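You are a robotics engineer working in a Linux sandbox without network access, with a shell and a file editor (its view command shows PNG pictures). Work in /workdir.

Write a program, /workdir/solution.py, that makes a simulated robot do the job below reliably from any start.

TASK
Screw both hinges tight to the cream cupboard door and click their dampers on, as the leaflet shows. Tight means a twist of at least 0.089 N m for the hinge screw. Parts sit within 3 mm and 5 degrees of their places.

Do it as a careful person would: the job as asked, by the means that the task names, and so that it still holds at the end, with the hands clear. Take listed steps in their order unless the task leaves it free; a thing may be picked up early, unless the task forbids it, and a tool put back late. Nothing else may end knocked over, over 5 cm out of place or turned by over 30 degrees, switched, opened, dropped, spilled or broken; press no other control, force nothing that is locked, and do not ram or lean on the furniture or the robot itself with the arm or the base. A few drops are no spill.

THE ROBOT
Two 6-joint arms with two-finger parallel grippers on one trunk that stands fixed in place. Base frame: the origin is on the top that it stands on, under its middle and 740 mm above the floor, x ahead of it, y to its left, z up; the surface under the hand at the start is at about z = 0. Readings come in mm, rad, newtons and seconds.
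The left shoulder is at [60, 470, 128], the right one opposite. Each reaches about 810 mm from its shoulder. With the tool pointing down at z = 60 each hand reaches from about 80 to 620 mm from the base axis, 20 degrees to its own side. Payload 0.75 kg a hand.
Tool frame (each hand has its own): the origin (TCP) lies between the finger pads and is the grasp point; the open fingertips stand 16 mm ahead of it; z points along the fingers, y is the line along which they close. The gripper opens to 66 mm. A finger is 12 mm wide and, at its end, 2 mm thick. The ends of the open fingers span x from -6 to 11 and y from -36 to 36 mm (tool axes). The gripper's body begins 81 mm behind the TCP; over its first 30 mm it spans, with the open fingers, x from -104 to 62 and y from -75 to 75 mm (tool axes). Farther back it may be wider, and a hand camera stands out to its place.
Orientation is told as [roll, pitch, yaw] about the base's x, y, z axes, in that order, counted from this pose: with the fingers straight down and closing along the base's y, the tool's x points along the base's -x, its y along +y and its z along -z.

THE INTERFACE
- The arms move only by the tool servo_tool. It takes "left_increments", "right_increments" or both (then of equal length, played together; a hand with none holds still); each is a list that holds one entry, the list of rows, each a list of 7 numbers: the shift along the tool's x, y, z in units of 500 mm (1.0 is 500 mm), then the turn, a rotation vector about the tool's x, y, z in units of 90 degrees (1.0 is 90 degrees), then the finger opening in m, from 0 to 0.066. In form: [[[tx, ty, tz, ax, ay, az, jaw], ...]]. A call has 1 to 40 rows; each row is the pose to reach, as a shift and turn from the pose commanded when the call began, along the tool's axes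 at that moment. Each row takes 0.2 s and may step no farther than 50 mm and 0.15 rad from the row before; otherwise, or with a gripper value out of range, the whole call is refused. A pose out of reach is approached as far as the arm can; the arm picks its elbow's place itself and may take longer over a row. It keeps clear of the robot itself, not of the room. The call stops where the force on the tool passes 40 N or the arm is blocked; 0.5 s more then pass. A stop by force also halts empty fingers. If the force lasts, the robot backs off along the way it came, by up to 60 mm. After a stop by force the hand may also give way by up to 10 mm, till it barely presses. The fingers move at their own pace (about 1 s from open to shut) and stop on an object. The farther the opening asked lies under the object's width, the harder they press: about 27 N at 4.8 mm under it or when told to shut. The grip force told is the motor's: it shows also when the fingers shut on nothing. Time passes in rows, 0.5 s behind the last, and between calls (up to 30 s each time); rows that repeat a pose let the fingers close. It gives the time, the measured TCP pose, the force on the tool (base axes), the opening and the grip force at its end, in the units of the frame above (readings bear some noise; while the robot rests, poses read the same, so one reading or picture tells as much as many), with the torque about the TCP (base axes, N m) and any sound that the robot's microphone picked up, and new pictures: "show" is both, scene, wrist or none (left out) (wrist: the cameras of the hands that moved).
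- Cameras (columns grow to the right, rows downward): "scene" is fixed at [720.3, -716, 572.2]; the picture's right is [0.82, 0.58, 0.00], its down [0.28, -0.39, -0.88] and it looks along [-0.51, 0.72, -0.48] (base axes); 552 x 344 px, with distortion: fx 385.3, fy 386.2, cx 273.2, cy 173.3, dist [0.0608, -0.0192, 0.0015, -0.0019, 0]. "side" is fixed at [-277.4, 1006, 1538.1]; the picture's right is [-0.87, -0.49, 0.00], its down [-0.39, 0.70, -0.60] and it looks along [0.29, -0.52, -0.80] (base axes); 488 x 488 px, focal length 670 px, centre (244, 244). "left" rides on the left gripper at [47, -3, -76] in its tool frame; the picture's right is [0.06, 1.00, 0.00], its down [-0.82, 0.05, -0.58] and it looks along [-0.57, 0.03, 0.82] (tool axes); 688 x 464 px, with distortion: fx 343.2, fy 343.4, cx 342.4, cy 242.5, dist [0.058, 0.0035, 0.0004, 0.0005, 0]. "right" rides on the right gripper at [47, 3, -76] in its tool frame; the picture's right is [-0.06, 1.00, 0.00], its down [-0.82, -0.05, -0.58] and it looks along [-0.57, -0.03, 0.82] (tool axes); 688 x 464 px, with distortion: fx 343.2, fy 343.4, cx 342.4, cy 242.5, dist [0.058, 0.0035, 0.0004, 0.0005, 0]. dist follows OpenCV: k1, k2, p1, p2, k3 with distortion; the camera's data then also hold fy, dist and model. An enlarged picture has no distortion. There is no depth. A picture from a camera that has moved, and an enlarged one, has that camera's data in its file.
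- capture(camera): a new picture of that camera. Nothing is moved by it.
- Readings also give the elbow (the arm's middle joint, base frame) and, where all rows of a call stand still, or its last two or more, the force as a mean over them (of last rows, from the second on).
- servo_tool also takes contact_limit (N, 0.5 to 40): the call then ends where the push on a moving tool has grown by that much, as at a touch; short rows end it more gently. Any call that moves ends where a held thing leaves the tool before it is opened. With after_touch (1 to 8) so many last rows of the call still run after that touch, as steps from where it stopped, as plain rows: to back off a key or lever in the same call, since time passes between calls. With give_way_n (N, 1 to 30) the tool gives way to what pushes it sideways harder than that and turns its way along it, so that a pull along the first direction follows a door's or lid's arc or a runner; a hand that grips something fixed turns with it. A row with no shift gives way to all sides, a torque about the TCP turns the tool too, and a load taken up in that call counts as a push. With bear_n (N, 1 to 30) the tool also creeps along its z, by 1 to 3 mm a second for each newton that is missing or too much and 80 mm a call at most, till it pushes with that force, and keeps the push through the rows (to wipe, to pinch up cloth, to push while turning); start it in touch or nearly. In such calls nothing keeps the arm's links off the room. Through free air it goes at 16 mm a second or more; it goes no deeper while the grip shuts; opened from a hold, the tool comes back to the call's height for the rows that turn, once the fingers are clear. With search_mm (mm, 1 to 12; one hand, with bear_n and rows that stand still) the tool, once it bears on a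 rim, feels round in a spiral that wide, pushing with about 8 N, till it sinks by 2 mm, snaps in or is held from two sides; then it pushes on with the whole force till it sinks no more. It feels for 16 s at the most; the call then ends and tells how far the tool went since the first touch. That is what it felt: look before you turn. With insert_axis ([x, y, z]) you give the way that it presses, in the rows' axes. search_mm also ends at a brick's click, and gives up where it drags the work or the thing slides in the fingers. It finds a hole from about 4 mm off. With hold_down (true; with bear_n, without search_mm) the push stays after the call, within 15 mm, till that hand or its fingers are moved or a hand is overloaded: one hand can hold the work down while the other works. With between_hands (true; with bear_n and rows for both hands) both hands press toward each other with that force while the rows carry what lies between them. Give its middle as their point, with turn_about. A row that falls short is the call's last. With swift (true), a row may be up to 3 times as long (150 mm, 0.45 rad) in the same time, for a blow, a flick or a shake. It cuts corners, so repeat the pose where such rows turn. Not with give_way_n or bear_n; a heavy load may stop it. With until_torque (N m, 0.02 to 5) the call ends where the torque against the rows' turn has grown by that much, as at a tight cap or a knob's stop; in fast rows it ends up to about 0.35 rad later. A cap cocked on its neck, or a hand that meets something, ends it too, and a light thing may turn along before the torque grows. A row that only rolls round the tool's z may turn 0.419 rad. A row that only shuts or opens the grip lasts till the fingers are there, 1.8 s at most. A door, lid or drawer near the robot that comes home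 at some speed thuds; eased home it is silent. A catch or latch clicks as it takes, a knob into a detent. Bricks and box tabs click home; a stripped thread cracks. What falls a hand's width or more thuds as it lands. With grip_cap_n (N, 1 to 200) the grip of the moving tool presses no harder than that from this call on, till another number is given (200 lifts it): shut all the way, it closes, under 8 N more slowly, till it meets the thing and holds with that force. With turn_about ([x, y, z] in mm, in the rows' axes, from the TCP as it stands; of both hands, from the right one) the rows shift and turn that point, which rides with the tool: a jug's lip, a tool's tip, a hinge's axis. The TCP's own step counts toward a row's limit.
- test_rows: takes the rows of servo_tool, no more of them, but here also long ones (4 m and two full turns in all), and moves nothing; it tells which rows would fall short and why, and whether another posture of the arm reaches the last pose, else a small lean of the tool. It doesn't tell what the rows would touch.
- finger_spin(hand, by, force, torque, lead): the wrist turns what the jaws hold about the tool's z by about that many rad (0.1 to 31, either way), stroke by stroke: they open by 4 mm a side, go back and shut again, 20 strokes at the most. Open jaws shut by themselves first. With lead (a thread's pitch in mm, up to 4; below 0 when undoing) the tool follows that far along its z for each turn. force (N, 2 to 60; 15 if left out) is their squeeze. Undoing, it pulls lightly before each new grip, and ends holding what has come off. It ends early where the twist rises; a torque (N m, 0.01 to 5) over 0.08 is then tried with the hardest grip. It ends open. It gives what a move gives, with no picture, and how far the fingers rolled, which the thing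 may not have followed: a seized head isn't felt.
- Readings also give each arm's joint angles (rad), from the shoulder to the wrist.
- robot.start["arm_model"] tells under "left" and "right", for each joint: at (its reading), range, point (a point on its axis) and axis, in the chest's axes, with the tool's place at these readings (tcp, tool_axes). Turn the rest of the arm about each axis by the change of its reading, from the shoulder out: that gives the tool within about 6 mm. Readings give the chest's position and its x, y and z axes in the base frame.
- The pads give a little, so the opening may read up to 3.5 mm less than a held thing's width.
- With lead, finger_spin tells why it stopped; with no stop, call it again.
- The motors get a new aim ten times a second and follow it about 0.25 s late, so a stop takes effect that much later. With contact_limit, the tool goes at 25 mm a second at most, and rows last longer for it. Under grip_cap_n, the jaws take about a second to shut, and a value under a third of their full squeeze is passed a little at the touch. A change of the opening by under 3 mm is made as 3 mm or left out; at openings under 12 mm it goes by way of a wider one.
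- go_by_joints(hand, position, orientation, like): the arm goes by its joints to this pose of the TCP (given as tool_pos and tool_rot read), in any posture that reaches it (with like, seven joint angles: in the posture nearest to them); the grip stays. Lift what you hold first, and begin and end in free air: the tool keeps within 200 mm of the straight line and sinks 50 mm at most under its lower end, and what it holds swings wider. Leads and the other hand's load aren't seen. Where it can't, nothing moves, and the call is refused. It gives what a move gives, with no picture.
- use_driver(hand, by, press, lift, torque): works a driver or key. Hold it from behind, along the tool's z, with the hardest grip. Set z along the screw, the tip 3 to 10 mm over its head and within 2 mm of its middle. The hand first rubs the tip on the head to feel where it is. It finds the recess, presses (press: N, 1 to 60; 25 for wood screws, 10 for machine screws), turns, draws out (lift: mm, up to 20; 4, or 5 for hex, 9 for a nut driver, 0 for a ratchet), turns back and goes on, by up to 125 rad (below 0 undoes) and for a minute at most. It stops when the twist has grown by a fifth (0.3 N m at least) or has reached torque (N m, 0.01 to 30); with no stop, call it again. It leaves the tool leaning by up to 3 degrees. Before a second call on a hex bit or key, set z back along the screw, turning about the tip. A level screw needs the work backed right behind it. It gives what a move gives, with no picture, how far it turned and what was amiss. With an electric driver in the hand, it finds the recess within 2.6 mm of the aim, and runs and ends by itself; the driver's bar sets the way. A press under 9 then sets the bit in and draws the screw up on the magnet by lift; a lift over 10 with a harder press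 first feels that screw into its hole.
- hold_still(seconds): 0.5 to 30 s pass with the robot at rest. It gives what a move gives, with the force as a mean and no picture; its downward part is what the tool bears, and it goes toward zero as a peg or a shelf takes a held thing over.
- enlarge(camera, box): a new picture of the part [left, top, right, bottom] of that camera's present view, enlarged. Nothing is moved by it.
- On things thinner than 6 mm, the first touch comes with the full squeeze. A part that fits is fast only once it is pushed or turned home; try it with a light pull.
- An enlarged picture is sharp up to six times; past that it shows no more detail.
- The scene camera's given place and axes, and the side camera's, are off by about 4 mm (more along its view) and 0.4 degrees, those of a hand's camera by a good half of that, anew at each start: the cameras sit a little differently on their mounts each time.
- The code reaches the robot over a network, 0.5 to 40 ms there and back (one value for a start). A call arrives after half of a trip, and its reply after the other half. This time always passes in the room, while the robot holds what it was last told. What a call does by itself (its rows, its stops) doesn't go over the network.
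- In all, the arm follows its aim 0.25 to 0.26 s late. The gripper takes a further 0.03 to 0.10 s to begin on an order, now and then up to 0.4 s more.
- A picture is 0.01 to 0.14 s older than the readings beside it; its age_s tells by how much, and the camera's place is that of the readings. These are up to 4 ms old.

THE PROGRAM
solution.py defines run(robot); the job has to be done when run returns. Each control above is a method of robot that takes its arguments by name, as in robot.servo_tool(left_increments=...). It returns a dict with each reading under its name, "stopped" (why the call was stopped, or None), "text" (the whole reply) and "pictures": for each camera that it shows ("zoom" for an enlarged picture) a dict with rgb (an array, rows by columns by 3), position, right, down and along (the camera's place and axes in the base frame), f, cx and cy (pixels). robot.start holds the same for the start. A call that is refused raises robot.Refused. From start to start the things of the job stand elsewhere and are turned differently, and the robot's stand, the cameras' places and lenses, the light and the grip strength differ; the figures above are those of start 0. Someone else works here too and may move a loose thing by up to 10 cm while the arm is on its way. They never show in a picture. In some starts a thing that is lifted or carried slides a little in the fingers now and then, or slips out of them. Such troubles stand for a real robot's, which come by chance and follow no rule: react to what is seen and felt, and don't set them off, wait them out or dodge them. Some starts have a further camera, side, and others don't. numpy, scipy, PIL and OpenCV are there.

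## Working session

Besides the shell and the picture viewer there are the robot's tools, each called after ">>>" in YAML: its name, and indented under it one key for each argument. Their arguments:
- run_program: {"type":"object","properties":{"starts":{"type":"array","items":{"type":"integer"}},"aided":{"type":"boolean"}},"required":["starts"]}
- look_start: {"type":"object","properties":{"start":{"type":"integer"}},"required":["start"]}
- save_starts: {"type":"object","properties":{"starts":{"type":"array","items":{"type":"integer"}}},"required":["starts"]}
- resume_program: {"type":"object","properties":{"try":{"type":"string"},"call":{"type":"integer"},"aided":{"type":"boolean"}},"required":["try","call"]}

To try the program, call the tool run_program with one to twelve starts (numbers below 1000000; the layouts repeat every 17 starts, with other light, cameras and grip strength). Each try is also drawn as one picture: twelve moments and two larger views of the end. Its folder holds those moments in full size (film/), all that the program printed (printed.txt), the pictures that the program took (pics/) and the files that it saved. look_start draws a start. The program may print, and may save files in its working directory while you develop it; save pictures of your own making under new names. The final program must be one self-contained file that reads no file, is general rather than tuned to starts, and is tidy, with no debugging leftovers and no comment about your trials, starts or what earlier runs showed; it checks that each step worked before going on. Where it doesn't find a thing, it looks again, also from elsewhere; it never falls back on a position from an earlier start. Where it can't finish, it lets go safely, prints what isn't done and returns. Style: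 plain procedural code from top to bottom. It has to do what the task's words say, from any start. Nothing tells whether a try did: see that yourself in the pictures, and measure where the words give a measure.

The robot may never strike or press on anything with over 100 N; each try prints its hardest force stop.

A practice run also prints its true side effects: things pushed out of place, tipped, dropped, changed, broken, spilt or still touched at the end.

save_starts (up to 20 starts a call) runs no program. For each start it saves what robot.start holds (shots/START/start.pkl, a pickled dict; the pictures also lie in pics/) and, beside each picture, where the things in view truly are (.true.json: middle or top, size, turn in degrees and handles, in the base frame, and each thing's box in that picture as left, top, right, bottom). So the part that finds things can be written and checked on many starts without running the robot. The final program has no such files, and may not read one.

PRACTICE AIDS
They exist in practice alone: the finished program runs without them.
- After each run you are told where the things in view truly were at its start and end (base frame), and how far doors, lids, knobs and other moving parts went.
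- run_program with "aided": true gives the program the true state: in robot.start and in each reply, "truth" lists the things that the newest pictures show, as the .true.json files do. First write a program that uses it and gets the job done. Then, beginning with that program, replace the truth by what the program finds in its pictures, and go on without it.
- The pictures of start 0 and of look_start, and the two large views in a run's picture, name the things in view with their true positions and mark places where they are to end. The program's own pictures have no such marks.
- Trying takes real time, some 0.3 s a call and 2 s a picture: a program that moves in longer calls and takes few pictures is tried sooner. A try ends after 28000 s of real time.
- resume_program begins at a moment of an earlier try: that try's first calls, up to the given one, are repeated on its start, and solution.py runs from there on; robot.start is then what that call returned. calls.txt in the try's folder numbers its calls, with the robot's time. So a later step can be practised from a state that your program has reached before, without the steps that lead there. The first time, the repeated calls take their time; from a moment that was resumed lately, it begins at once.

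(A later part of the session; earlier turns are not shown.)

View /workdir/v/a.png

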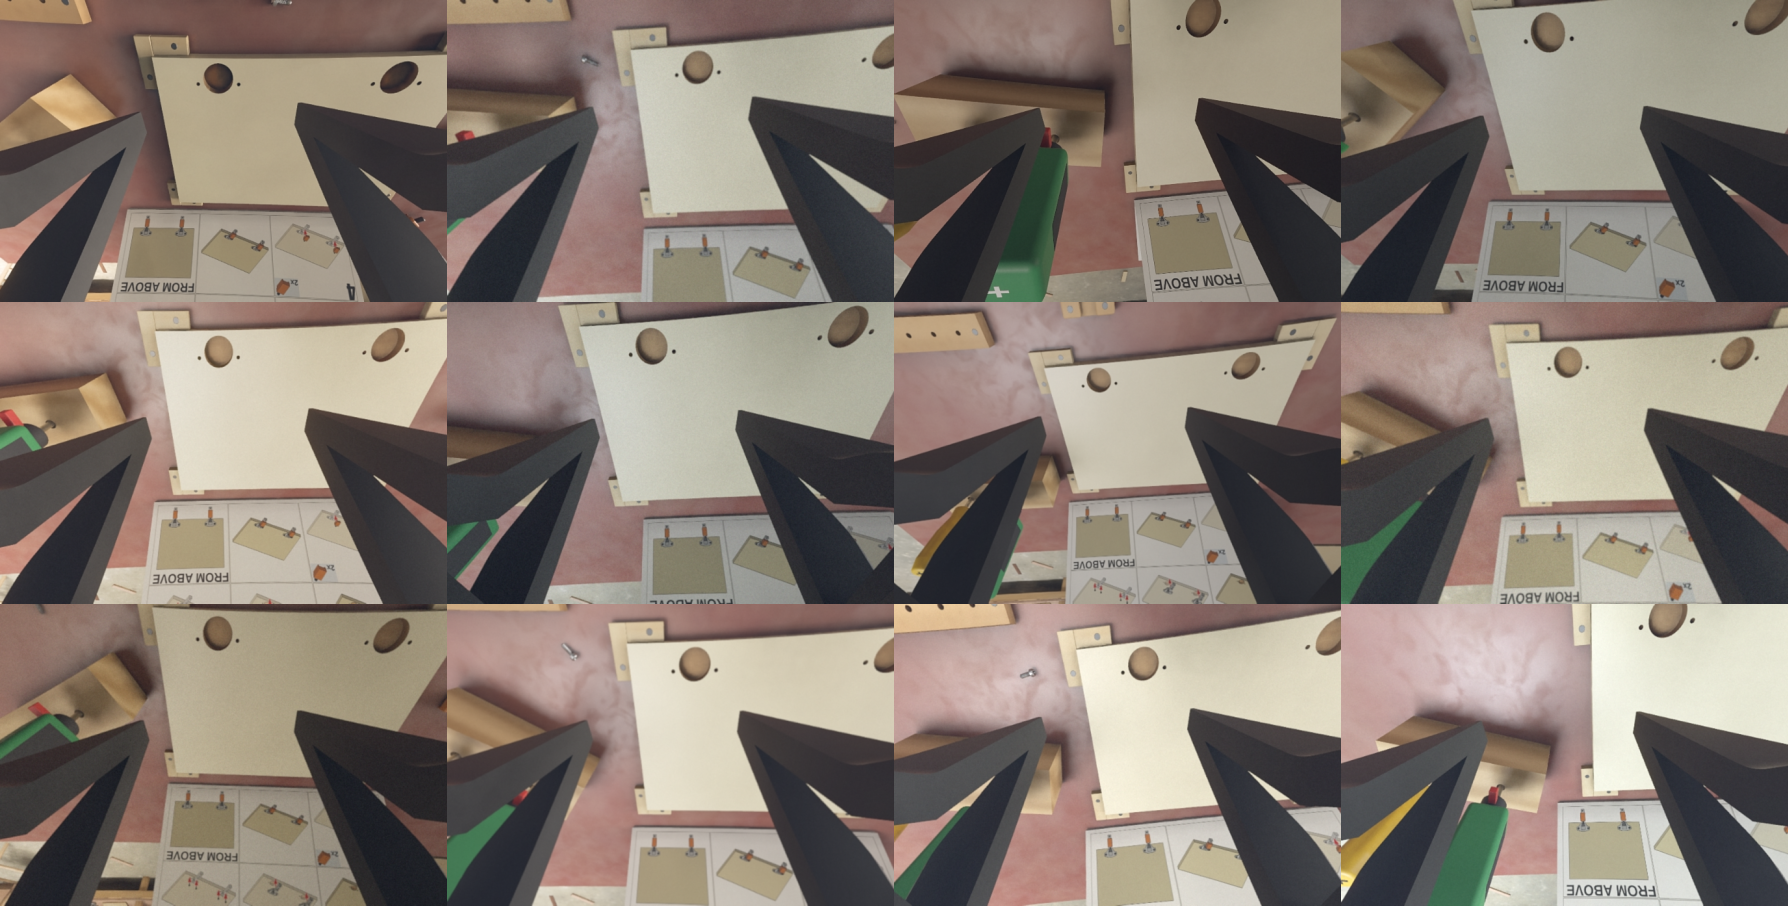

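```bash
cd /workdir; ls; cat lib1.py; ls runs
```

```text
an.py
an2.py
an3.py
fits.pkl
lib0.py
lib1.py
lst.py
m.py
mont.py
pics
plot.py
runs
shots
solution.py
start0
v
vis1.py
import numpy as np, cv2, pickle, time, os
from scipy.spatial.transform import Rotation as Rot
from scipy.optimize import least_squares
np.set_printoptions(precision=2,suppress=True,linewidth=200)
DOWN=np.diag([-1.,1,-1])
LOG=[]
class S: pass
JI=[0,1,3,4,5,6]
def rv(v): return Rot.from_rotvec(v).as_matrix()
def lg(R): return Rot.from_matrix(R).as_rotvec()
def T(p=(0,0,0),R=None):
    M=np.eye(4); M[:3,3]=p
    if R is not None: M[:3,:3]=R
    return M
inv=np.linalg.inv
def rpy2R(r): return Rot.from_euler('xyz',r).as_matrix()@DOWN
def R2rpy(R): return Rot.from_matrix(R@DOWN).as_euler('xyz')
def ori(yaw=0,pitch=0,roll=0):
    return Rot.from_euler('ZYX',[yaw,pitch,roll],degrees=True).as_matrix()@DOWN
def setup(start):
    S.m={}
    for h in('left','right'):
        m=start['arm_model'][h]; c=np.array([0,0,128.])
        ax=np.array(m['axis'])[JI]; ax/=np.linalg.norm(ax,axis=1)[:,None]
        S.m[h]=dict(at=np.array(m['at'])[JI],pt=np.array(m['point'])[JI]+c,ax=ax,T=T(np.array(m['tcp'])+c,Rot.from_matrix(np.array(m['tool_axes']).T).as_matrix()),rng=np.array(m['range'])[JI])
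def fk(h,q,jac=False):
    m=S.m[h]; M=np.eye(4); A=[];P=[]
    Rs=Rot.from_rotvec(m['ax']*(q-m['at'])[:,None]).as_matrix()
    for j in range(6):
        A.append(M[:3,:3]@m['ax'][j]); P.append(M[:3,:3]@m['pt'][j]+M[:3,3])
        M=M@T(m['pt'][j]-Rs[j]@m['pt'][j],Rs[j])
    M=M@m['T']
    if not jac: return M
    A=np.array(A);P=np.array(P)
    return M,np.vstack([np.cross(A,M[:3,3]-P).T,A.T]),A,P
def diff(A,B): return np.r_[A[:3,3]-B[:3,3],lg(A[:3,:3]@B[:3,:3].T)]
def ik(h,G,q):
    q=np.array(q,float)
    for _ in range(40):
        M,J,_,_=fk(h,q,True); e=diff(G,M)
        d=np.linalg.solve(J,e); n=abs(d).max()
        q+=d*min(1,.3/max(n,1e-9))
        if n<1e-6: break
    return q
def rpose(r,h): return T(r[h+'_tool_pos'],rpy2R(r[h+'_tool_rot']))
def rq(r,h): return np.array(r[h+'_joint angles'])[JI]
def init(robot):
    S.robot=robot; S.r=robot.start; S.jaw={'left':.066,'right':.066}; LOG.append(('start',{},robot.start,{})); S.cmd={}
    setup(robot.start)
def call(name,**k):
    r=getattr(S.robot,name)(**k)
    if 'left_tool_pos' in r: S.r=r
    LOG.append((name,k,r,dict(S.cmd)))
    return r
def jump(h,G):
    S.cmd[h]=G
    return call('go_by_joints',hand=h,position=list(map(float,G[:3,3])),orientation=list(map(float,R2rpy(G[:3,:3]))),like=S.r[h+'_joint angles'])
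def path(h,Gs,jaw=None,**k):
    if jaw is not None: S.jaw[h]=jaw/1000
    rows=[]
    for G in Gs:
        D=inv(S.cmd[h])@G
        rows.append(list(map(float,[*(D[:3,3]/500),*(lg(D[:3,:3])/(np.pi/2)),S.jaw[h]])))
    S.cmd[h]=Gs[-1]
    return call('servo_tool',**{h+'_increments':[rows]},**k)
def line(A,B,v=40,w=.12):
    d=diff(B,A); n=int(max(1,np.ceil(np.linalg.norm(d[:3])/v),np.ceil(np.linalg.norm(d[3:])/w)))
    return [T(A[:3,3]+d[:3]*i/n,rv(d[3:]*i/n)@A[:3,:3]) for i in range(1,n+1)]
def goto(h,G,v=40,w=.12,hold=0,**k):
    return path(h,line(S.cmd[h],G,v,w)+[G]*hold,**k)
def show(h,tag=''):
    r=S.r; print(tag,'t',r['time'],r[h+'_tool_pos'],np.degrees(r[h+'_tool_rot']),'F',r[h+'_ft_force'],'w',r[h+'_grip_width'],r[h+'_gripper_force'],r['stopped'])
def dump():
    pickle.dump(LOG,open('log.pkl','wb'))
def feas(h,Gs,q,m=.06):
    for G in Gs:
        q=ik(h,G,q)
        if np.abs(diff(fk(h,q),G)).max()>.01 or (q<S.m[h]['rng'][:,0]+m).any() or (q>S.m[h]['rng'][:,1]-m).any() or q[2]<.35: return None
    return q
def grav(h,q):
    M,J,A,P=fk(h,q,True)
    pts=[((P[1]+P[2])/2,1.0,1),((P[2]+P[4])/2,.9,2),(P[4]+M[:3,2]*80-M[:3,0]*10,.8,5)]
    t=np.zeros(6)
    for c,m,last in pts:
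        for j in range(last+1): t[j]+=A[j]@np.cross((c-P[j])/1000,[0,0,-9.81*m])
    return t
def qest(r,h):
    M=rpose(r,h); q0=rq(r,h); Mq,J,_,_=fk(h,q0,True); e=diff(M,Mq)
    W=np.r_[[1/.06]*3,[1/.00055]*3]
    return q0+np.linalg.lstsq(np.vstack([J*W[:,None],np.eye(6)/.0006]),np.r_[e*W,np.zeros(6)],rcond=None)[0]
002_start1
003_start1
004_start1
005_start1
005_start2
005_start6
006_start0
006_start11
006_start6
007_start6
007_start7
008_start6
009_start6
010_start6
```

```bash
cd /workdir; cat vis1.py; cat an3.py; cat m.py; cat lst.py; cat mont.py
```

```text
from lib1 import *
from scipy import ndimage as ndi
def campose(p):
    R=np.array([p['right'],p['down'],p['along']],float).T
    return T(p['position'],Rot.from_matrix(R).as_matrix())
def proj(p,C,P):
    X=(np.atleast_2d(P)-C[:3,3])@C[:3,:3]
    z=np.maximum(X[:,2],1e-3); x=X[:,0]/z; y=X[:,1]/z
    if 'dist' in p:
        k1,k2,p1,p2,k3=p['dist']; r2=np.minimum(x*x+y*y,4); s=1+r2*(k1+r2*(k2+r2*k3))
        x,y=x*s+2*p1*x*y+p2*(r2+2*x*x),y*s+p1*(r2+2*y*y)+2*p2*x*y
    return np.c_[p['f']*x+p['cx'],p.get('fy',p['f'])*y+p['cy']]
def rays(p,uv):
    K=np.array([[p['f'],0,p['cx']],[0,p.get('fy',p['f']),p['cy']],[0,0,1]])
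    n=cv2.undistortPoints(np.array(uv,float).reshape(-1,1,2),K,np.array(p.get('dist',np.zeros(5)),float)).reshape(-1,2)
    return np.c_[n,np.ones(len(n))]
def onplane(p,C,uv,z):
    d=rays(p,uv)@C[:3,:3].T
    return C[:3,3]+d*((z-C[2,3])/d[:,2])[:,None]
def topview(p,C,x0,x1,y0,y1,z,s):
    X,Y=np.meshgrid(np.arange(x0,x1,s),np.arange(y0,y1,s),indexing='ij')
    uv=proj(p,C,np.c_[X.ravel(),Y.ravel(),np.full(X.size,z)]).astype(np.float32)
    return cv2.remap(p['rgb'],uv[:,0].reshape(X.shape),uv[:,1].reshape(X.shape),cv2.INTER_LINEAR)
def sample(img,uv):
    uv=np.asarray(uv,np.float32); sh=uv.shape[:-1]; uv=uv.reshape(-1,2)
    n=len(uv); pad=(-n)%500; uv=np.vstack([uv,np.zeros((pad,2),np.float32)]).reshape(-1,500,2)
    o=cv2.remap(img,uv[...,0],uv[...,1],cv2.INTER_LINEAR,borderMode=cv2.BORDER_REPLICATE)
    return o.reshape((-1,)+img.shape[2:])[:n].reshape(sh+img.shape[2:])
def circle(c,r,n):
    a=np.arange(n)*2*np.pi/n; N=np.c_[np.cos(a),np.sin(a),0*a]
    return np.array(c)+r*N,N
def seg(a,b,nrm,n):
    t=np.linspace(.03,.97,n)[:,None]; return np.array(a)*(1-t)+np.array(b)*t,np.tile(nrm,(n,1))
GEO=np.array([123.,173.,22.5,100.,17.4,6.,24.])
def doormodel(g=GEO):
    hx,hy,e,by,r,px,py=g; L=[]
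    L+=[seg([-hx,-hy,0],[-hx,hy,0],[-1,0,0],50),seg([hx,-hy,0],[hx,hy,0],[1,0,0],50),seg([-hx,-hy,0],[hx,-hy,0],[0,-1,0],40),seg([-hx,hy,0],[hx,hy,0],[0,1,0],40)]
    for s in(-1,1):
        P,N=circle([-hx+e,s*by,0],r,28); L.append((P,-N))
    H=np.array([[-hx+e+px,s*by+t*py,0] for s in(-1,1) for t in(-1,1)])
    return np.vstack([a for a,b in L]),np.vstack([b for a,b in L]).astype(float),H
def edges(p,C,P,N,img,rng,lev):
    uv=proj(p,C,P); Tg=np.cross(N,[0,0,1.])
    t=proj(p,C,P+Tg*.5)-uv; n=np.c_[t[:,1],-t[:,0]]; n/=np.linalg.norm(n,axis=1)[:,None]+1e-9
    n*=np.sign(((proj(p,C,P+N*.5)-uv)*n).sum(1))[:,None]
    s=np.arange(-rng-3,rng+3.01,.5)
    pr=sample(img,uv[:,None]+s[None,:,None]*n[:,None])
    g=pr[:,:-4]-pr[:,4:]; sg=s[2:-2]
    ins=np.c_[np.repeat(pr[:,:1],3,1),pr[:,:-7]]
    g=np.where(ins>.8*lev,g,0)
    k=np.clip((g*(1-.3*abs(sg)/(rng+3))).argmax(1),2,len(sg)-3); i=np.arange(len(P))
    a,b,c=g[i,k-1],g[i,k],g[i,k+1]
    off=sg[k]+.5*np.clip(.5*(a-c)/np.minimum(a-2*b+c,-1e-6),-1,1)
    H,W=img.shape; q=uv+off[:,None]*n
    out=sample(p['rgb'].astype(np.float32),q+3*n)
    ok=(b>.08*lev)&(q[:,0]>4)&(q[:,0]<W-5)&(q[:,1]>4)&(q[:,1]<H-5)&(abs(off)<rng)&(out[:,0]>out[:,2]*1.15)&(((P-C[:3,3])@C[:3,2])>20)
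    return q,n,ok
def dots(p,C,H,img,rng,lev):
    uv=proj(p,C,H); out=[];ok=[]
    for P,u in zip(H,uv):
        r=p['f']*2.3/max((P-C[:3,3])@C[:3,2],30); w=int(rng+r*2+3); x,y=int(round(u[0])),int(round(u[1]))
        if not(w<x<img.shape[1]-w-1 and w<y<img.shape[0]-w-1): out.append(u);ok.append(False);continue
        pa=img[y-w:y+w+1,x-w:x+w+1]; lb,n=ndi.label(pa<.8*lev); best=None
        for j in range(1,n+1):
            m=lb==j
            if m[0].any() or m[-1].any() or m[:,0].any() or m[:,-1].any() or m.sum()>12*r*r+20: continue
            m2=ndi.binary_dilation(m,iterations=2); ring=ndi.binary_dilation(m2)&~m2; bg=np.median(pa[ring])
            wt=np.clip(bg-pa,0,.5*bg)*m2; cy,cx=ndi.center_of_mass(wt); c=np.array([x-w+cx,y-w+cy])
            if best is None or np.linalg.norm(c-u)<np.linalg.norm(best-u): best=c
        ok.append(best is not None); out.append(u if best is None else best)
    return np.array(out),np.array(ok)
def bump(C,x): return T(C[:3,3]+x[:3],rv(x[3:]*.01)@C[:3,:3])
def doorfit(p,C,D,g=GEO,coarse=True):
    img=cv2.GaussianBlur(p['rgb'][...,1].astype(np.float32),(0,0),.7)
    P,N,H=doormodel(g); P=P+D;H=H+D
    inner=np.array([[x,y,0] for x in np.linspace(-80,100,8) for y in np.linspace(-150,150,8)])+D
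    uv=proj(p,C,inner); v=(uv[:,0]>0)&(uv[:,0]<688)&(uv[:,1]>0)&(uv[:,1]<464)
    lev=np.percentile(sample(img,uv[v]),80)
    if coarse:
        cream=(img>.85*lev).astype(np.float32); rgb=p['rgb'].astype(np.float32)
        red=((rgb[...,0]>1.2*rgb[...,2])&(img<.8*lev)).astype(np.float32)
        best=(-1,)
        for sig,stp,n in((5,2.5,3),(2.5,1,2)):
            cb=cv2.GaussianBlur(cream,(0,0),sig/2); rb=cv2.GaussianBlur(red,(0,0),sig/2); C0=C; best=(-1,)
            for a in range(-n,n+1):
                for b in range(-n,n+1):
                    for c in range(-n,n+1):
                        Ck=T(C0[:3,3],C0[:3,:3]@rv(np.radians([a*stp,b*stp,c*stp])))
                        u1=proj(p,Ck,P-N*sig*1.5);u2=proj(p,Ck,P+N*sig*1.5)
                        v=(u2[:,0]>0)&(u2[:,0]<688)&(u2[:,1]>0)&(u2[:,1]<464)
                        sc=(sample(cb,u1)*sample(rb,u2)*v).sum()
                        if sc>best[0]: best=(sc,Ck)
            C=best[1]
    for rng in(16,12,8,5,3,2):
        q,n,ok=edges(p,C,P,N,img,rng,lev); d,dk=dots(p,C,H,img,min(rng,4),lev); dk&=rng<6
        def res(x):
            Ck=bump(C,x); return np.r_[((proj(p,Ck,P[ok])-q[ok])*n[ok]).sum(1),2*(proj(p,Ck,H[dk])-d[dk]).ravel(),x*.003]
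        s=least_squares(res,np.zeros(6),loss='cauchy',f_scale=rng/5); C=bump(C,s.x)
    return C,dict(q=q,n=n,ok=ok,d=d,dk=dk,res=s.fun,J=s.jac)
from vis1 import *
out=pickle.load(open('fits.pkl','rb'))
XC={'left':T([47,-2.8,-75.7],rv([-0.48984,-0.4622,1.4595])),'right':T([47,2.8,-75.7],rv([-0.46875,-0.4986,1.5743]))}
def grav(h,q):
    M,J,A,P=fk(h,q,True)
    pts=[((P[1]+P[2])/2,1.0,1),((P[2]+P[4])/2,.9,2),(P[4]+M[:3,2]*80-M[:3,0]*10,.8,5)]
    t=np.zeros(6)
    for c,m,last in pts:
        for j in range(last+1): t[j]+=A[j]@np.cross((c-P[j])/1000,[0,0,-9.81*m])
    return t
for R in('006_start6','006_start11'):
  for h in('left','right'):
    O=[o for o in out if o['R']==R and o['h']==h]; setup(O[0]['start'])
    prev=None
    for o in O:
        o['q']=ik(h,rpose(o['r'],h),rq(o['r'],h)); o['g']=grav(h,o['q']); o['s']=np.zeros(6) if prev is None else np.clip((o['q']-prev)/.02,-1,1); prev=o['q']
        J=o['o']['J']; o['W']=np.linalg.cholesky(J.T@J).T
    O=[o for o in O[1:] if o['o']['ok'].sum()>90 and np.median(abs(o['o']['res']))<.2]
    def model(x,o):
        q=o['q']+(x[:6]+x[12:18]*o['g']+x[18:24]*o['s']+x[24:30]*np.tanh(o['g']/.05)+x[36:42]*(o['q']-O[0]['q']))*.01
        return T(x[30:33],rv(x[33:36]*.01))@fk(h,q)@XC[h]@T(x[6:9],rv(x[9:12]*.01))
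    def err(x,o):
        d=diff(model(x,o),o['C']); d[3:]*=100; return d
    print(R,h,len(O))
    for nm,idx in[('off',range(12)),('+flex',range(18)),('+base',[*range(18),*range(30,36)]),('+dir',[*range(24),*range(30,36)]),('+gsign',[*range(18),*range(24,36)]),('all',range(42))]:
        idx=list(idx)
        def full(y): x=np.zeros(42);x[idx]=y;return x
        s=least_squares(lambda y:np.r_[np.concatenate([o['W']@err(full(y),o) for o in O]),y*.3],np.zeros(len(idx)),loss='soft_l1',f_scale=1.5)
        x=full(s.x); E=np.array([err(x,o) for o in O])
        print('  ',nm,'cost',round(s.cost),'med err',np.median(abs(E),0))
        if nm in('+base','all'): print(x.reshape(-1,6))
def run(robot):
    init(robot)
    park={'left':T([230,400,250],ori()),'right':T([170,-300,250],ori())}
    for h in park: r=jump(h,park[h])
    h='right'
    G=T([380,0,80],ori(0,0))
    jump(h,G)
    for w in(66,40,20,10,0):
        path(h,[G]*8,jaw=w); show(h)
        call('capture',camera=h)
        c=343
        call('enlarge',camera=h,box=[c-w*1.8-57,130,c-w*1.8+58,208])
        call('enlarge',camera=h,box=[c+w*1.8-57,130,c+w*1.8+58,208])
    G=T([380,-30,60],ori(0,0))
    path(h,line(S.cmd[h],G)+[G]*8,jaw=20)
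    print(jump('left',T([380,160,60],ori(-90,-15)))['text'])
    call('hold_still',seconds=2)
    call('capture',camera='left')
    call('enlarge',camera='left',box=[200,200,490,464])
    G=T([380,-30,60],ori(90,0))
    goto(h,G,hold=3)
    call('capture',camera='left')
    call('enlarge',camera='left',box=[200,200,490,464])
    dump()
import json,glob,sys,pickle
for s in sorted(int(p.split('/')[1]) for p in glob.glob('shots/*')):
    th={}
    for f in glob.glob(f'shots/{s}/pics/*.true.json'):
        for t in json.load(open(f))['things']:
            th[(t['name'],tuple(t['centre']))]=t
    st=pickle.load(open(f'shots/{s}/start.pkl','rb'))
    print('==',s,{c:list(p['position']) for c,p in st['pictures'].items() if c in('scene','side')},st['left_tool_pos'],st['right_tool_pos'])
    for k in sorted(th):
        t=th[k]; print('  ',t['name'][:34],t['centre'],t.get('size'),t.get('yaw'),t.get('tilt'),t.get('now',''))
import sys,cv2,numpy as np
def mont(files,out,cols=2,scale=1.0):
    ims=[cv2.imread(f) if isinstance(f,str) else f for f in files]
    ims=[cv2.resize(i,None,fx=scale,fy=scale,interpolation=cv2.INTER_CUBIC if scale>1 else cv2.INTER_AREA) for i in ims]
    h=max(i.shape[0] for i in ims); w=max(i.shape[1] for i in ims)
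    rows=(len(ims)+cols-1)//cols
    M=np.zeros((rows*h,cols*w,3),np.uint8)
    for k,i in enumerate(ims):
        M[k//cols*h:k//cols*h+i.shape[0],k%cols*w:k%cols*w+i.shape[1]]=i
    cv2.imwrite(out,M)
if __name__=='__main__':
    mont(sys.argv[4:],sys.argv[1],int(sys.argv[2]),float(sys.argv[3]))
```

View /workdir/start0/pics/000_scene.png

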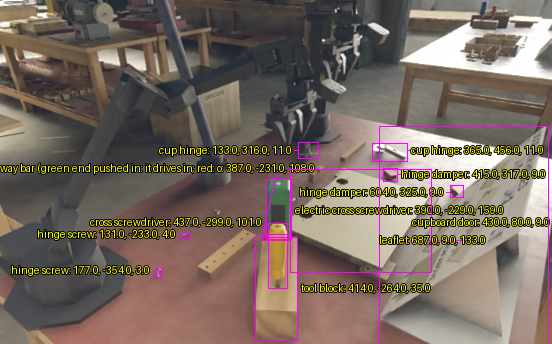

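View /workdir/start0/pics/000_side.png

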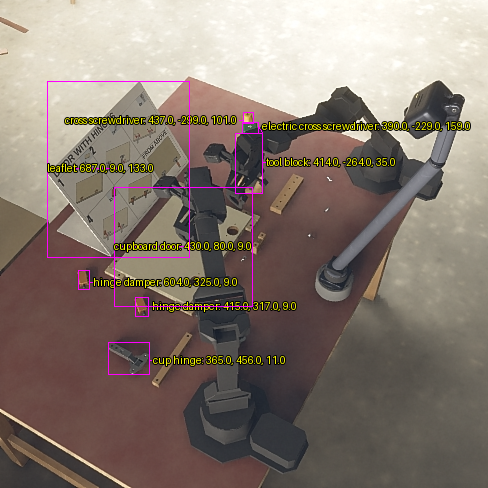

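```bash
cd /workdir; python3 lst.py | head -120; ls runs/*/ | head -80
```

```text
== 0 {'scene': [np.float64(720.3), np.float64(-716.0), np.float64(572.2)], 'side': [np.float64(-277.4), np.float64(1006.0), np.float64(1538.1)]} [279.7, 217.0, 296.1] [286.3, -17.5, 209.3]
   cross screwdriver [437.0, -299.0, 101.0] [32.0, 28.0, 190.0] -58.0 1 
   cup hinge [133.0, 316.0, 11.0] [64.0, 108.0, 30.0] -147.0 12 
   cup hinge [365.0, 456.0, 11.0] [64.0, 108.0, 30.0] 85.0 12 
   cupboard door [430.0, 80.0, 9.0] [346.0, 246.0, 18.0] -90.0 0 
   electric cross screwdriver [390.0, -229.0, 159.0] [42.0, 42.0, 134.0] -57.0 0 
   hinge damper [415.0, 317.0, 9.0] [23.0, 55.0, 17.0] 52.0 0 
   hinge damper [604.0, 325.0, 9.0] [23.0, 55.0, 17.0] 45.0 0 
   hinge screw [131.0, -233.0, 4.0] [9.0, 9.0, 19.0] 65.0 80 
   hinge screw [177.0, -354.0, 3.0] [9.0, 9.0, 19.0] -100.0 80 
   hinge screw [259.0, 43.0, 3.0] [9.0, 9.0, 19.0] 24.0 80 
   leaflet [687.0, 9.0, 133.0] [420.0, 193.0, 265.0] -90.0 0 
   tool block [414.0, -264.0, 35.0] [190.0, 70.0, 70.0] -58.0 0 
   way bar (green end pushed in: it d [387.0, -231.0, 108.0] None None None 5.0
== 1 {'scene': [np.float64(-336.5), np.float64(-544.7), np.float64(405.5)], 'side': [np.float64(-22.9), np.float64(872.0), np.float64(1100.3)]} [322.2, 145.1, 238.1] [320.9, -144.7, 211.4]
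   cross screwdriver [379.0, -416.0, 101.0] [32.0, 28.0, 190.0] -96.0 1 
   cup hinge [152.0, -45.0, 11.0] [64.0, 108.0, 30.0] -5.0 12 
   cup hinge [264.0, 358.0, 15.0] [64.0, 108.0, 30.0] -117.0 0 
   cupboard door [430.0, -20.0, 9.0] [346.0, 246.0, 18.0] -90.0 0 
   electric cross screwdriver [386.0, -332.0, 159.0] [42.0, 42.0, 134.0] -96.0 0 
   electric cross screwdriver shaft [387.0, -333.0, 55.0] None None None 0.0
   hinge damper [388.0, 436.0, 9.0] [23.0, 55.0, 17.0] -35.0 0 
   hinge damper [560.0, 271.0, 9.0] [23.0, 55.0, 17.0] 54.0 0 
   hinge screw [137.0, -145.0, 3.0] [9.0, 9.0, 19.0] -65.0 80 
   hinge screw [192.0, -305.0, 3.0] [9.0, 9.0, 19.0] -22.0 80 
   hinge screw [207.0, -244.0, 3.0] [9.0, 9.0, 19.0] -126.0 80 
   hinge screw [318.0, -244.0, 3.0] [9.0, 9.0, 19.0] 6.0 80 
   leaflet [701.0, -7.0, 133.0] [420.0, 193.0, 265.0] -90.0 0 
   tool block [383.0, -375.0, 35.0] [190.0, 70.0, 70.0] -96.0 0 
   way bar (green end pushed in: it d [382.0, -332.0, 108.0] None None None 5.0
== 2 {'scene': [np.float64(-35.8), np.float64(-666.1), np.float64(901.6)], 'side': [np.float64(1202.1), np.float64(-93.9), np.float64(1153.6)]} [350.0, 41.1, 209.8] [352.1, -224.2, 211.7]
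   cross screwdriver [407.0, -369.0, 101.0] [32.0, 28.0, 190.0] -101.0 1 
   cup hinge [214.0, 290.0, 15.0] [64.0, 108.0, 30.0] 109.0 0 
   cup hinge [443.0, 388.0, 11.0] [64.0, 108.0, 30.0] 108.0 12 
   cupboard door [430.0, -20.0, 9.0] [346.0, 246.0, 18.0] -90.0 0 
   electric cross screwdriver [421.0, -286.0, 159.0] [42.0, 42.0, 134.0] -101.0 0 
   electric cross screwdriver shaft [422.0, -286.0, 55.0] None None None 0.0
   hinge damper [186.0, 37.0, 9.0] [23.0, 55.0, 17.0] -37.0 0 
   hinge damper [408.0, 202.0, 9.0] [23.0, 55.0, 17.0] -174.0 0 
   hinge screw [188.0, -405.0, 3.0] [9.0, 9.0, 19.0] -177.0 80 
   hinge screw [412.0, -506.0, 3.0] [9.0, 9.0, 19.0] 8.0 80 
   leaflet [689.0, 12.0, 133.0] [420.0, 193.0, 265.0] -89.0 0 
   tool block [415.0, -328.0, 35.0] [190.0, 70.0, 70.0] -101.0 0 
   way bar (green end pushed in: it d [417.0, -285.0, 108.0] None None None 5.0
== 4 {'scene': [np.float64(104.1), np.float64(906.0), np.float64(380.6)], 'side': [np.float64(-407.6), np.float64(-654.6), np.float64(1112.9)]} [366.4, 201.5, 211.7] [339.5, -93.0, 210.3]
   cross screwdriver [440.0, -392.0, 101.0] [32.0, 28.0, 190.0] -54.0 1 
   cup hinge [261.0, 223.0, 15.0] [64.0, 108.0, 30.0] 72.0 0 
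   cup hinge [333.0, 342.0, 11.0] [64.0, 108.0, 30.0] 69.0 12 
   cupboard door [430.0, -20.0, 9.0] [346.0, 246.0, 18.0] -90.0 0 
   electric cross screwdriver [390.0, -324.0, 159.0] [42.0, 42.0, 134.0] -54.0 0 
   electric cross screwdriver shaft [390.0, -324.0, 55.0] None None None 0.0
   hinge damper [393.0, 233.0, 9.0] [23.0, 55.0, 17.0] -41.0 0 
   hinge damper [503.0, 262.0, 9.0] [23.0, 55.0, 17.0] -50.0 0 
   hinge screw [156.0, -214.0, 3.0] [9.0, 9.0, 19.0] -104.0 80 
   leaflet [692.0, -52.0, 133.0] [420.0, 193.0, 265.0] -90.0 0 
   tool block [416.0, -359.0, 35.0] [190.0, 70.0, 70.0] -54.0 0 
   way bar (green end pushed in: it d [386.0, -327.0, 108.0] None None None 5.0
== 5 {'scene': [np.float64(904.3), np.float64(-381.3), np.float64(685.3)], 'side': [np.float64(184.0), np.float64(-917.3), np.float64(384.3)]} [377.0, 178.6, 210.6] [331.2, -120.1, 249.8]
   cross screwdriver [409.0, -402.0, 101.0] [32.0, 28.0, 190.0] -82.0 1 
   cup hinge [134.0, 137.0, 11.0] [64.0, 108.0, 30.0] 73.0 12 
   cup hinge [213.0, 296.0, 11.0] [64.0, 108.0, 30.0] 169.0 12 
   cupboard door [430.0, -20.0, 9.0] [346.0, 246.0, 18.0] -90.0 0 
   electric cross screwdriver [396.0, -319.0, 159.0] [42.0, 42.0, 134.0] -82.0 0 
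   electric cross screwdriver shaft [397.0, -319.0, 55.0] None None None 0.0
   hinge damper [425.0, 251.0, 9.0] [23.0, 55.0, 17.0] 12.0 0 
   hinge damper [524.0, 212.0, 9.0] [23.0, 55.0, 17.0] -145.0 0 
   hinge screw [196.0, -422.0, 3.0] [9.0, 9.0, 19.0] -104.0 80 
   hinge screw [270.0, -429.0, 3.0] [9.0, 9.0, 19.0] -54.0 80 
   leaflet [689.0, -42.0, 133.0] [420.0, 193.0, 265.0] -90.0 0 
   tool block [403.0, -361.0, 35.0] [190.0, 70.0, 70.0] -82.0 0 
   way bar (green end pushed in: it d [392.0, -320.0, 108.0] None None None 5.0
== 6 {'scene': [np.float64(-137.4), np.float64(619.4), np.float64(809.0)], 'side': [np.float64(-93.2), np.float64(-571.4), np.float64(1123.6)]} [333.5, 307.8, 290.7] [347.6, -49.1, 209.3]
   cross screwdriver [452.0, -346.0, 101.0] [32.0, 28.0, 190.0] -100.0 1 
   cup hinge [234.0, 77.0, 11.0] [64.0, 108.0, 30.0] 119.0 12 
   cup hinge [524.0, 346.0, 11.0] [64.0, 108.0, 30.0] -81.0 12 
   cupboard door [430.0, 30.0, 9.0] [346.0, 246.0, 18.0] -90.0 0 
   electric cross screwdriver [466.0, -263.0, 159.0] [42.0, 42.0, 134.0] -100.0 0 
   hinge damper [221.0, 215.0, 9.0] [23.0, 55.0, 17.0] 54.0 0 
   hinge damper [490.0, 447.0, 9.0] [23.0, 55.0, 17.0] 102.0 0 
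   hinge screw [89.0, -168.0, 3.0] [9.0, 9.0, 19.0] 180.0 80 
   hinge screw [177.0, -38.0, 4.0] [9.0, 9.0, 19.0] -159.0 80 
   hinge screw [215.0, -134.0, 3.0] [9.0, 9.0, 19.0] -92.0 80 
   hinge screw [284.0, -38.0, 4.0] [9.0, 9.0, 19.0] -102.0 80 
   leaflet [707.0, 92.0, 133.0] [420.0, 193.0, 265.0] -90.0 0 
   tool block [460.0, -306.0, 35.0] [190.0, 70.0, 70.0] -100.0 0 
   way bar (green end pushed in: it d [462.0, -262.0, 108.0] None None None 5.0
== 7 {'scene': [np.float64(673.5), np.float64(-772.5), np.float64(512.7)], 'side': [np.float64(-288.0), np.float64(1343.5), np.float64(1163.5)]} [363.9, 203.8, 211.3] [270.2, -98.9, 264.9]
   cross screwdriver [504.0, -369.0, 101.0] [32.0, 28.0, 190.0] -91.0 1 
   cup hinge [231.0, 185.0, 11.0] [64.0, 108.0, 30.0] 29.0 12 
   cup hinge [402.0, 313.0, 11.0] [64.0, 108.0, 30.0] 87.0 12 
   cupboard door [430.0, -20.0, 9.0] [346.0, 246.0, 18.0] -90.0 0 
   electric cross screwdriver [504.0, -284.0, 159.0] [42.0, 42.0, 134.0] -91.0 0 
   electric cross screwdriver shaft [505.0, -285.0, 55.0] None None None 0.0
   hinge damper [551.0, 219.0, 9.0] [23.0, 55.0, 17.0] -26.0 0 
   hinge damper [620.0, 364.0, 9.0] [23.0, 55.0, 17.0] 138.0 0 
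   hinge screw [123.0, -162.0, 3.0] [9.0, 9.0, 19.0] -157.0 80 
   hinge screw [182.0, -92.0, 3.0] [9.0, 9.0, 19.0] -19.0 80 
   hinge screw [415.0, -276.0, 3.0] [9.0, 9.0, 19.0] -28.0 80 
   leaflet [696.0, -16.0, 133.0] [420.0, 193.0, 265.0] -89.0 0 
   tool block [504.0, -327.0, 35.0] [190.0, 70.0, 70.0] -91.0 0 
   way bar (green end pushed in: it d [499.0, -285.0, 108.0] None None None 5.0
== 8 {'scene': [np.float64(1116.1), np.float64(426.9), np.float64(579.5)], 'side': [np.float64(-618.9), np.float64(-920.9), np.float64(532.8)]} [358.7, 214.6, 211.8] [331.4, -118.8, 241.1]
   cross screwdriver [423.0, -378.0, 101.0] [32.0, 28.0, 190.0] -125.0 1 
   cup hinge [183.0, 222.0, 11.0] [64.0, 108.0, 30.0] -106.0 12 
   cup hinge [270.0, 455.0, 11.0] [64.0, 108.0, 30.0] -154.0 12 
   cupboard door [430.0, -20.0, 9.0] [346.0, 246.0, 18.0] -90.0 0 
   electric cross screwdriver [470.0, -308.0, 159.0] [42.0, 42.0, 134.0] -125.0 0 
   electric cross screwdriver shaft [470.0, -309.0, 55.0] None None None 0.0
   hinge damper [200.0, 60.0, 9.0] [23.0, 55.0, 17.0] -13.0 0 
   hinge damper [410.0, 414.0, 9.0] [23.0, 55.0, 17.0] 142.0 0 
   hinge screw [132.0, -141.0, 3.0] [9.0, 9.0, 19.0] -162.0 80 
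   hinge screw [139.0, -82.0, 3.0] [9.0, 9.0, 19.0] 175.0 80 
   leaflet [694.0, -41.0, 133.0] [420.0, 193.0, 265.0] -90.0 0 
   tool block [446.0, -344.0, 35.0] [190.0, 70.0, 70.0] -125.0 0 
   way bar (green end pushed in: it d [466.0, -306.0, 108.0] None None None 5.0
== 9 {'scene': [np.float64(-77.3), np.float64(823.1), np.float64(510.7)], 'side': [np.float64(-303.2), np.float64(1235.4), np.float64(1203.8)]} [309.2, 172.2, 258.2] [330.8, -120.2, 253.0]
   cup hinge [268.0, 404.0, 11.0] [64.0, 108.0, 30.0] 38.0 12 
   cup hinge [288.0, 233.0, 15.0] [64.0, 108.0, 30.0] -73.0 0 
   cupboard door [430.0, -20.0, 9.0] [346.0, 246.0, 18.0] -90.0 0 
   electric cross screwdriver [412.0, -288.0, 159.0] [42.0, 42.0, 134.0] -62.0 0 
runs/002_start1/:
pics

runs/003_start1/:
calls.txt
film
film.png
pics
printed.txt
solution.py

runs/004_start1/:
calls.txt
film
film.png
log.pkl
pics
printed.txt
solution.py

runs/005_start1/:
calls.txt
film
film.png
log.pkl
pics
printed.txt
solution.py

runs/005_start2/:
calls.txt
film
film.png
log.pkl
pics
printed.txt
solution.py

runs/005_start6/:
calls.txt
film
film.png
log.pkl
pics
printed.txt
solution.py

runs/006_start0/:
calls.txt
film
film.png
pics
printed.txt
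solution.py

runs/006_start11/:
calls.txt
film
film.png
log.pkl
pics
printed.txt
solution.py

runs/006_start6/:
calls.txt
film
film.png
log.pkl
pics
printed.txt
solution.py

runs/007_start6/:
calls.txt
film
film.png
log.pkl
pics
printed.txtException ignored on flushing sys.stdout:
BrokenPipeError: [Errno 32] Broken pipe
```

```bash
cd /workdir; for d in runs/*/; do echo $d $(ls $d/pics | grep png | wc -l); done; cat runs/004_start1/calls.txt | cut -c1-150 | head -60; ls runs/004_start1/pics | grep png | tr '\n' ' '
```

```text
runs/002_start1/ 4
runs/003_start1/ 10
runs/004_start1/ 15
runs/005_start1/ 76
runs/005_start2/ 76
runs/005_start6/ 76
runs/006_start0/ 94
runs/006_start11/ 94
runs/006_start6/ 94
runs/007_start6/ 4
runs/007_start7/ 4
runs/008_start6/ 4
runs/009_start6/ 4
runs/010_start6/ 23
1 1.9 s servo_tool
2 2.7 s servo_tool
3 3.5 s servo_tool
4 3.5 s capture
5 3.5 s enlarge
6 4.3 s servo_tool
7 5.0 s servo_tool
8 5.7 s servo_tool
9 6.4 s servo_tool
10 7.2 s servo_tool
11 7.9 s servo_tool
12 8.6 s servo_tool
13 9.3 s servo_tool
14 10.1 s servo_tool
15 10.8 s servo_tool
16 11.5 s servo_tool
17 12.2 s servo_tool
18 12.9 s servo_tool
19 13.7 s servo_tool
20 14.4 s servo_tool
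21 15.1 s servo_tool
22 15.8 s servo_tool
23 16.6 s servo_tool
24 17.3 s servo_tool
25 18.0 s servo_tool
26 18.7 s servo_tool
27 19.4 s servo_tool
28 20.2 s servo_tool
29 20.9 s servo_tool
30 21.6 s servo_tool
31 22.3 s servo_tool
32 23.1 s servo_tool
33 23.8 s servo_tool
34 24.5 s servo_tool
35 25.2 s servo_tool
36 26.0 s servo_tool
37 26.7 s servo_tool
38 27.4 s servo_tool
39 28.1 s servo_tool
40 28.9 s servo_tool
41 29.6 s servo_tool
42 30.3 s servo_tool
43 31.0 s servo_tool
44 31.7 s servo_tool
45 33.9 s servo_tool
46 34.6 s servo_tool
47 34.6 s capture
48 34.6 s enlarge
49 35.8 s servo_tool
50 36.5 s servo_tool
51 36.5 s capture
52 38.4 s servo_tool
53 39.1 s servo_tool
54 39.2 s capture
55 41.7 s servo_tool
56 41.7 s capture
57 43.2 s servo_tool
58 44.0 s servo_tool
59 44.0 s capture
60 45.3 s servo_tool
000_left.png 000_right.png 000_scene.png 000_side.png 004_left.png 005_zoom.png 053_left.png 054_zoom.png 058_left.png 061_left.png 064_left.png 067_right.png 070_right.png 074_right.png 075_zoom.png 
```

```bash
cd /workdir; for r in 003_start1 005_start1 005_start2 005_start6 007_start6 007_start7; do echo == $r; ls runs/$r/pics | grep png | tr '\n' ' '; echo; done; sed -n '/^def run/,$p' runs/005_start1/solution.py
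```

```text
== 003_start1
000_left.png 000_right.png 000_scene.png 000_side.png 001_zoom.png 002_zoom.png 003_zoom.png 004_zoom.png 005_zoom.png 006_zoom.png 
== 005_start1
000_left.png 000_right.png 000_scene.png 000_side.png 005_left.png 007_left.png 009_left.png 012_left.png 014_left.png 016_left.png 018_left.png 021_left.png 023_left.png 025_left.png 027_left.png 030_left.png 032_left.png 034_left.png 036_left.png 039_left.png 041_left.png 044_left.png 046_left.png 049_left.png 051_left.png 053_left.png 056_left.png 058_left.png 060_left.png 063_left.png 065_left.png 067_left.png 070_left.png 072_left.png 075_left.png 077_left.png 079_left.png 082_left.png 084_left.png 086_left.png 090_right.png 092_right.png 095_right.png 097_right.png 099_right.png 102_right.png 104_right.png 107_right.png 109_right.png 112_right.png 114_right.png 117_right.png 119_right.png 121_right.png 124_right.png 126_right.png 128_right.png 131_right.png 133_right.png 135_right.png 137_right.png 140_right.png 142_right.png 145_right.png 147_right.png 149_right.png 151_right.png 154_right.png 156_right.png 158_right.png 160_right.png 163_right.png 165_right.png 167_right.png 169_right.png 172_right.png 
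== 005_start2
000_left.png 000_right.png 000_scene.png 000_side.png 005_left.png 007_left.png 009_left.png 012_left.png 014_left.png 016_left.png 018_left.png 021_left.png 023_left.png 025_left.png 028_left.png 030_left.png 033_left.png 035_left.png 037_left.png 039_left.png 042_left.png 044_left.png 047_left.png 049_left.png 051_left.png 054_left.png 056_left.png 058_left.png 061_left.png 063_left.png 065_left.png 068_left.png 070_left.png 073_left.png 075_left.png 077_left.png 080_left.png 082_left.png 084_left.png 087_left.png 091_right.png 093_right.png 095_right.png 098_right.png 100_right.png 102_right.png 105_right.png 107_right.png 110_right.png 112_right.png 115_right.png 117_right.png 120_right.png 122_right.png 124_right.png 126_right.png 129_right.png 131_right.png 133_right.png 135_right.png 138_right.png 140_right.png 142_right.png 145_right.png 147_right.png 149_right.png 151_right.png 154_right.png 156_right.png 158_right.png 160_right.png 163_right.png 165_right.png 167_right.png 169_right.png 172_right.png 
== 005_start6
000_left.png 000_right.png 000_scene.png 000_side.png 005_left.png 007_left.png 009_left.png 012_left.png 014_left.png 016_left.png 018_left.png 021_left.png 023_left.png 025_left.png 027_left.png 030_left.png 032_left.png 034_left.png 036_left.png 039_left.png 041_left.png 043_left.png 046_left.png 048_left.png 050_left.png 053_left.png 055_left.png 057_left.png 060_left.png 062_left.png 064_left.png 067_left.png 069_left.png 072_left.png 074_left.png 076_left.png 079_left.png 081_left.png 083_left.png 086_left.png 089_right.png 092_right.png 094_right.png 097_right.png 099_right.png 101_right.png 104_right.png 106_right.png 109_right.png 111_right.png 114_right.png 116_right.png 119_right.png 121_right.png 123_right.png 125_right.png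 128_right.png 130_right.png 132_right.png 134_right.png 137_right.png 139_right.png 141_right.png 144_right.png 146_right.png 148_right.png 150_right.png 153_right.png 155_right.png 157_right.png 159_right.png 162_right.png 164_right.png 166_right.png 168_right.png 171_right.png 
== 007_start6
000_left.png 000_right.png 000_scene.png 000_side.png 
== 007_start7
000_left.png 000_right.png 000_scene.png 000_side.png 
def run(robot):
    init(robot)
    rng=np.random.default_rng(1)
    door=[t for t in robot.start['truth'] if t['name']=='cupboard door'][0]['centre']
    print(door)
    park={'left':T([230,400,250],ori()),'right':T([200,-330,300],ori())}
    for h in park:
        r=jump(h,park[h]); show(h,'park')
    print(r['text'])
    for h in park:
        sg=1 if h=='left' else -1
        for i in range(36):
            yaw=rng.uniform(-70,70); pitch=rng.uniform(-10,35); roll=rng.uniform(-12,12)
            R=ori(yaw,pitch,roll)
            look=np.array([door[0]-70,door[1]+rng.uniform(-60,60),18])
            cam=look-R@np.array([-.4,0,.92])*rng.uniform(260,400)
            p=cam-R@np.array([47,0,-76])
            p[0]=np.clip(p[0],200,450)
            if h=='right' and p[1]<door[1]-120: p[2]=max(p[2],260)
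            goto(h,T(p,R),hold=1); show(h,i)
            call('capture',camera=h)
        goto(h,park[h])
    dump()
```

```bash
cd /workdir; python3 mont.py v/a.png 2 1 runs/003_start1/pics/00[1-6]_zoom.png; python3 mont.py v/b.png 2 1 runs/004_start1/pics/{004_left,005_zoom,053_left,054_zoom,074_right,075_zoom}.png
```

```text
(no output)
```

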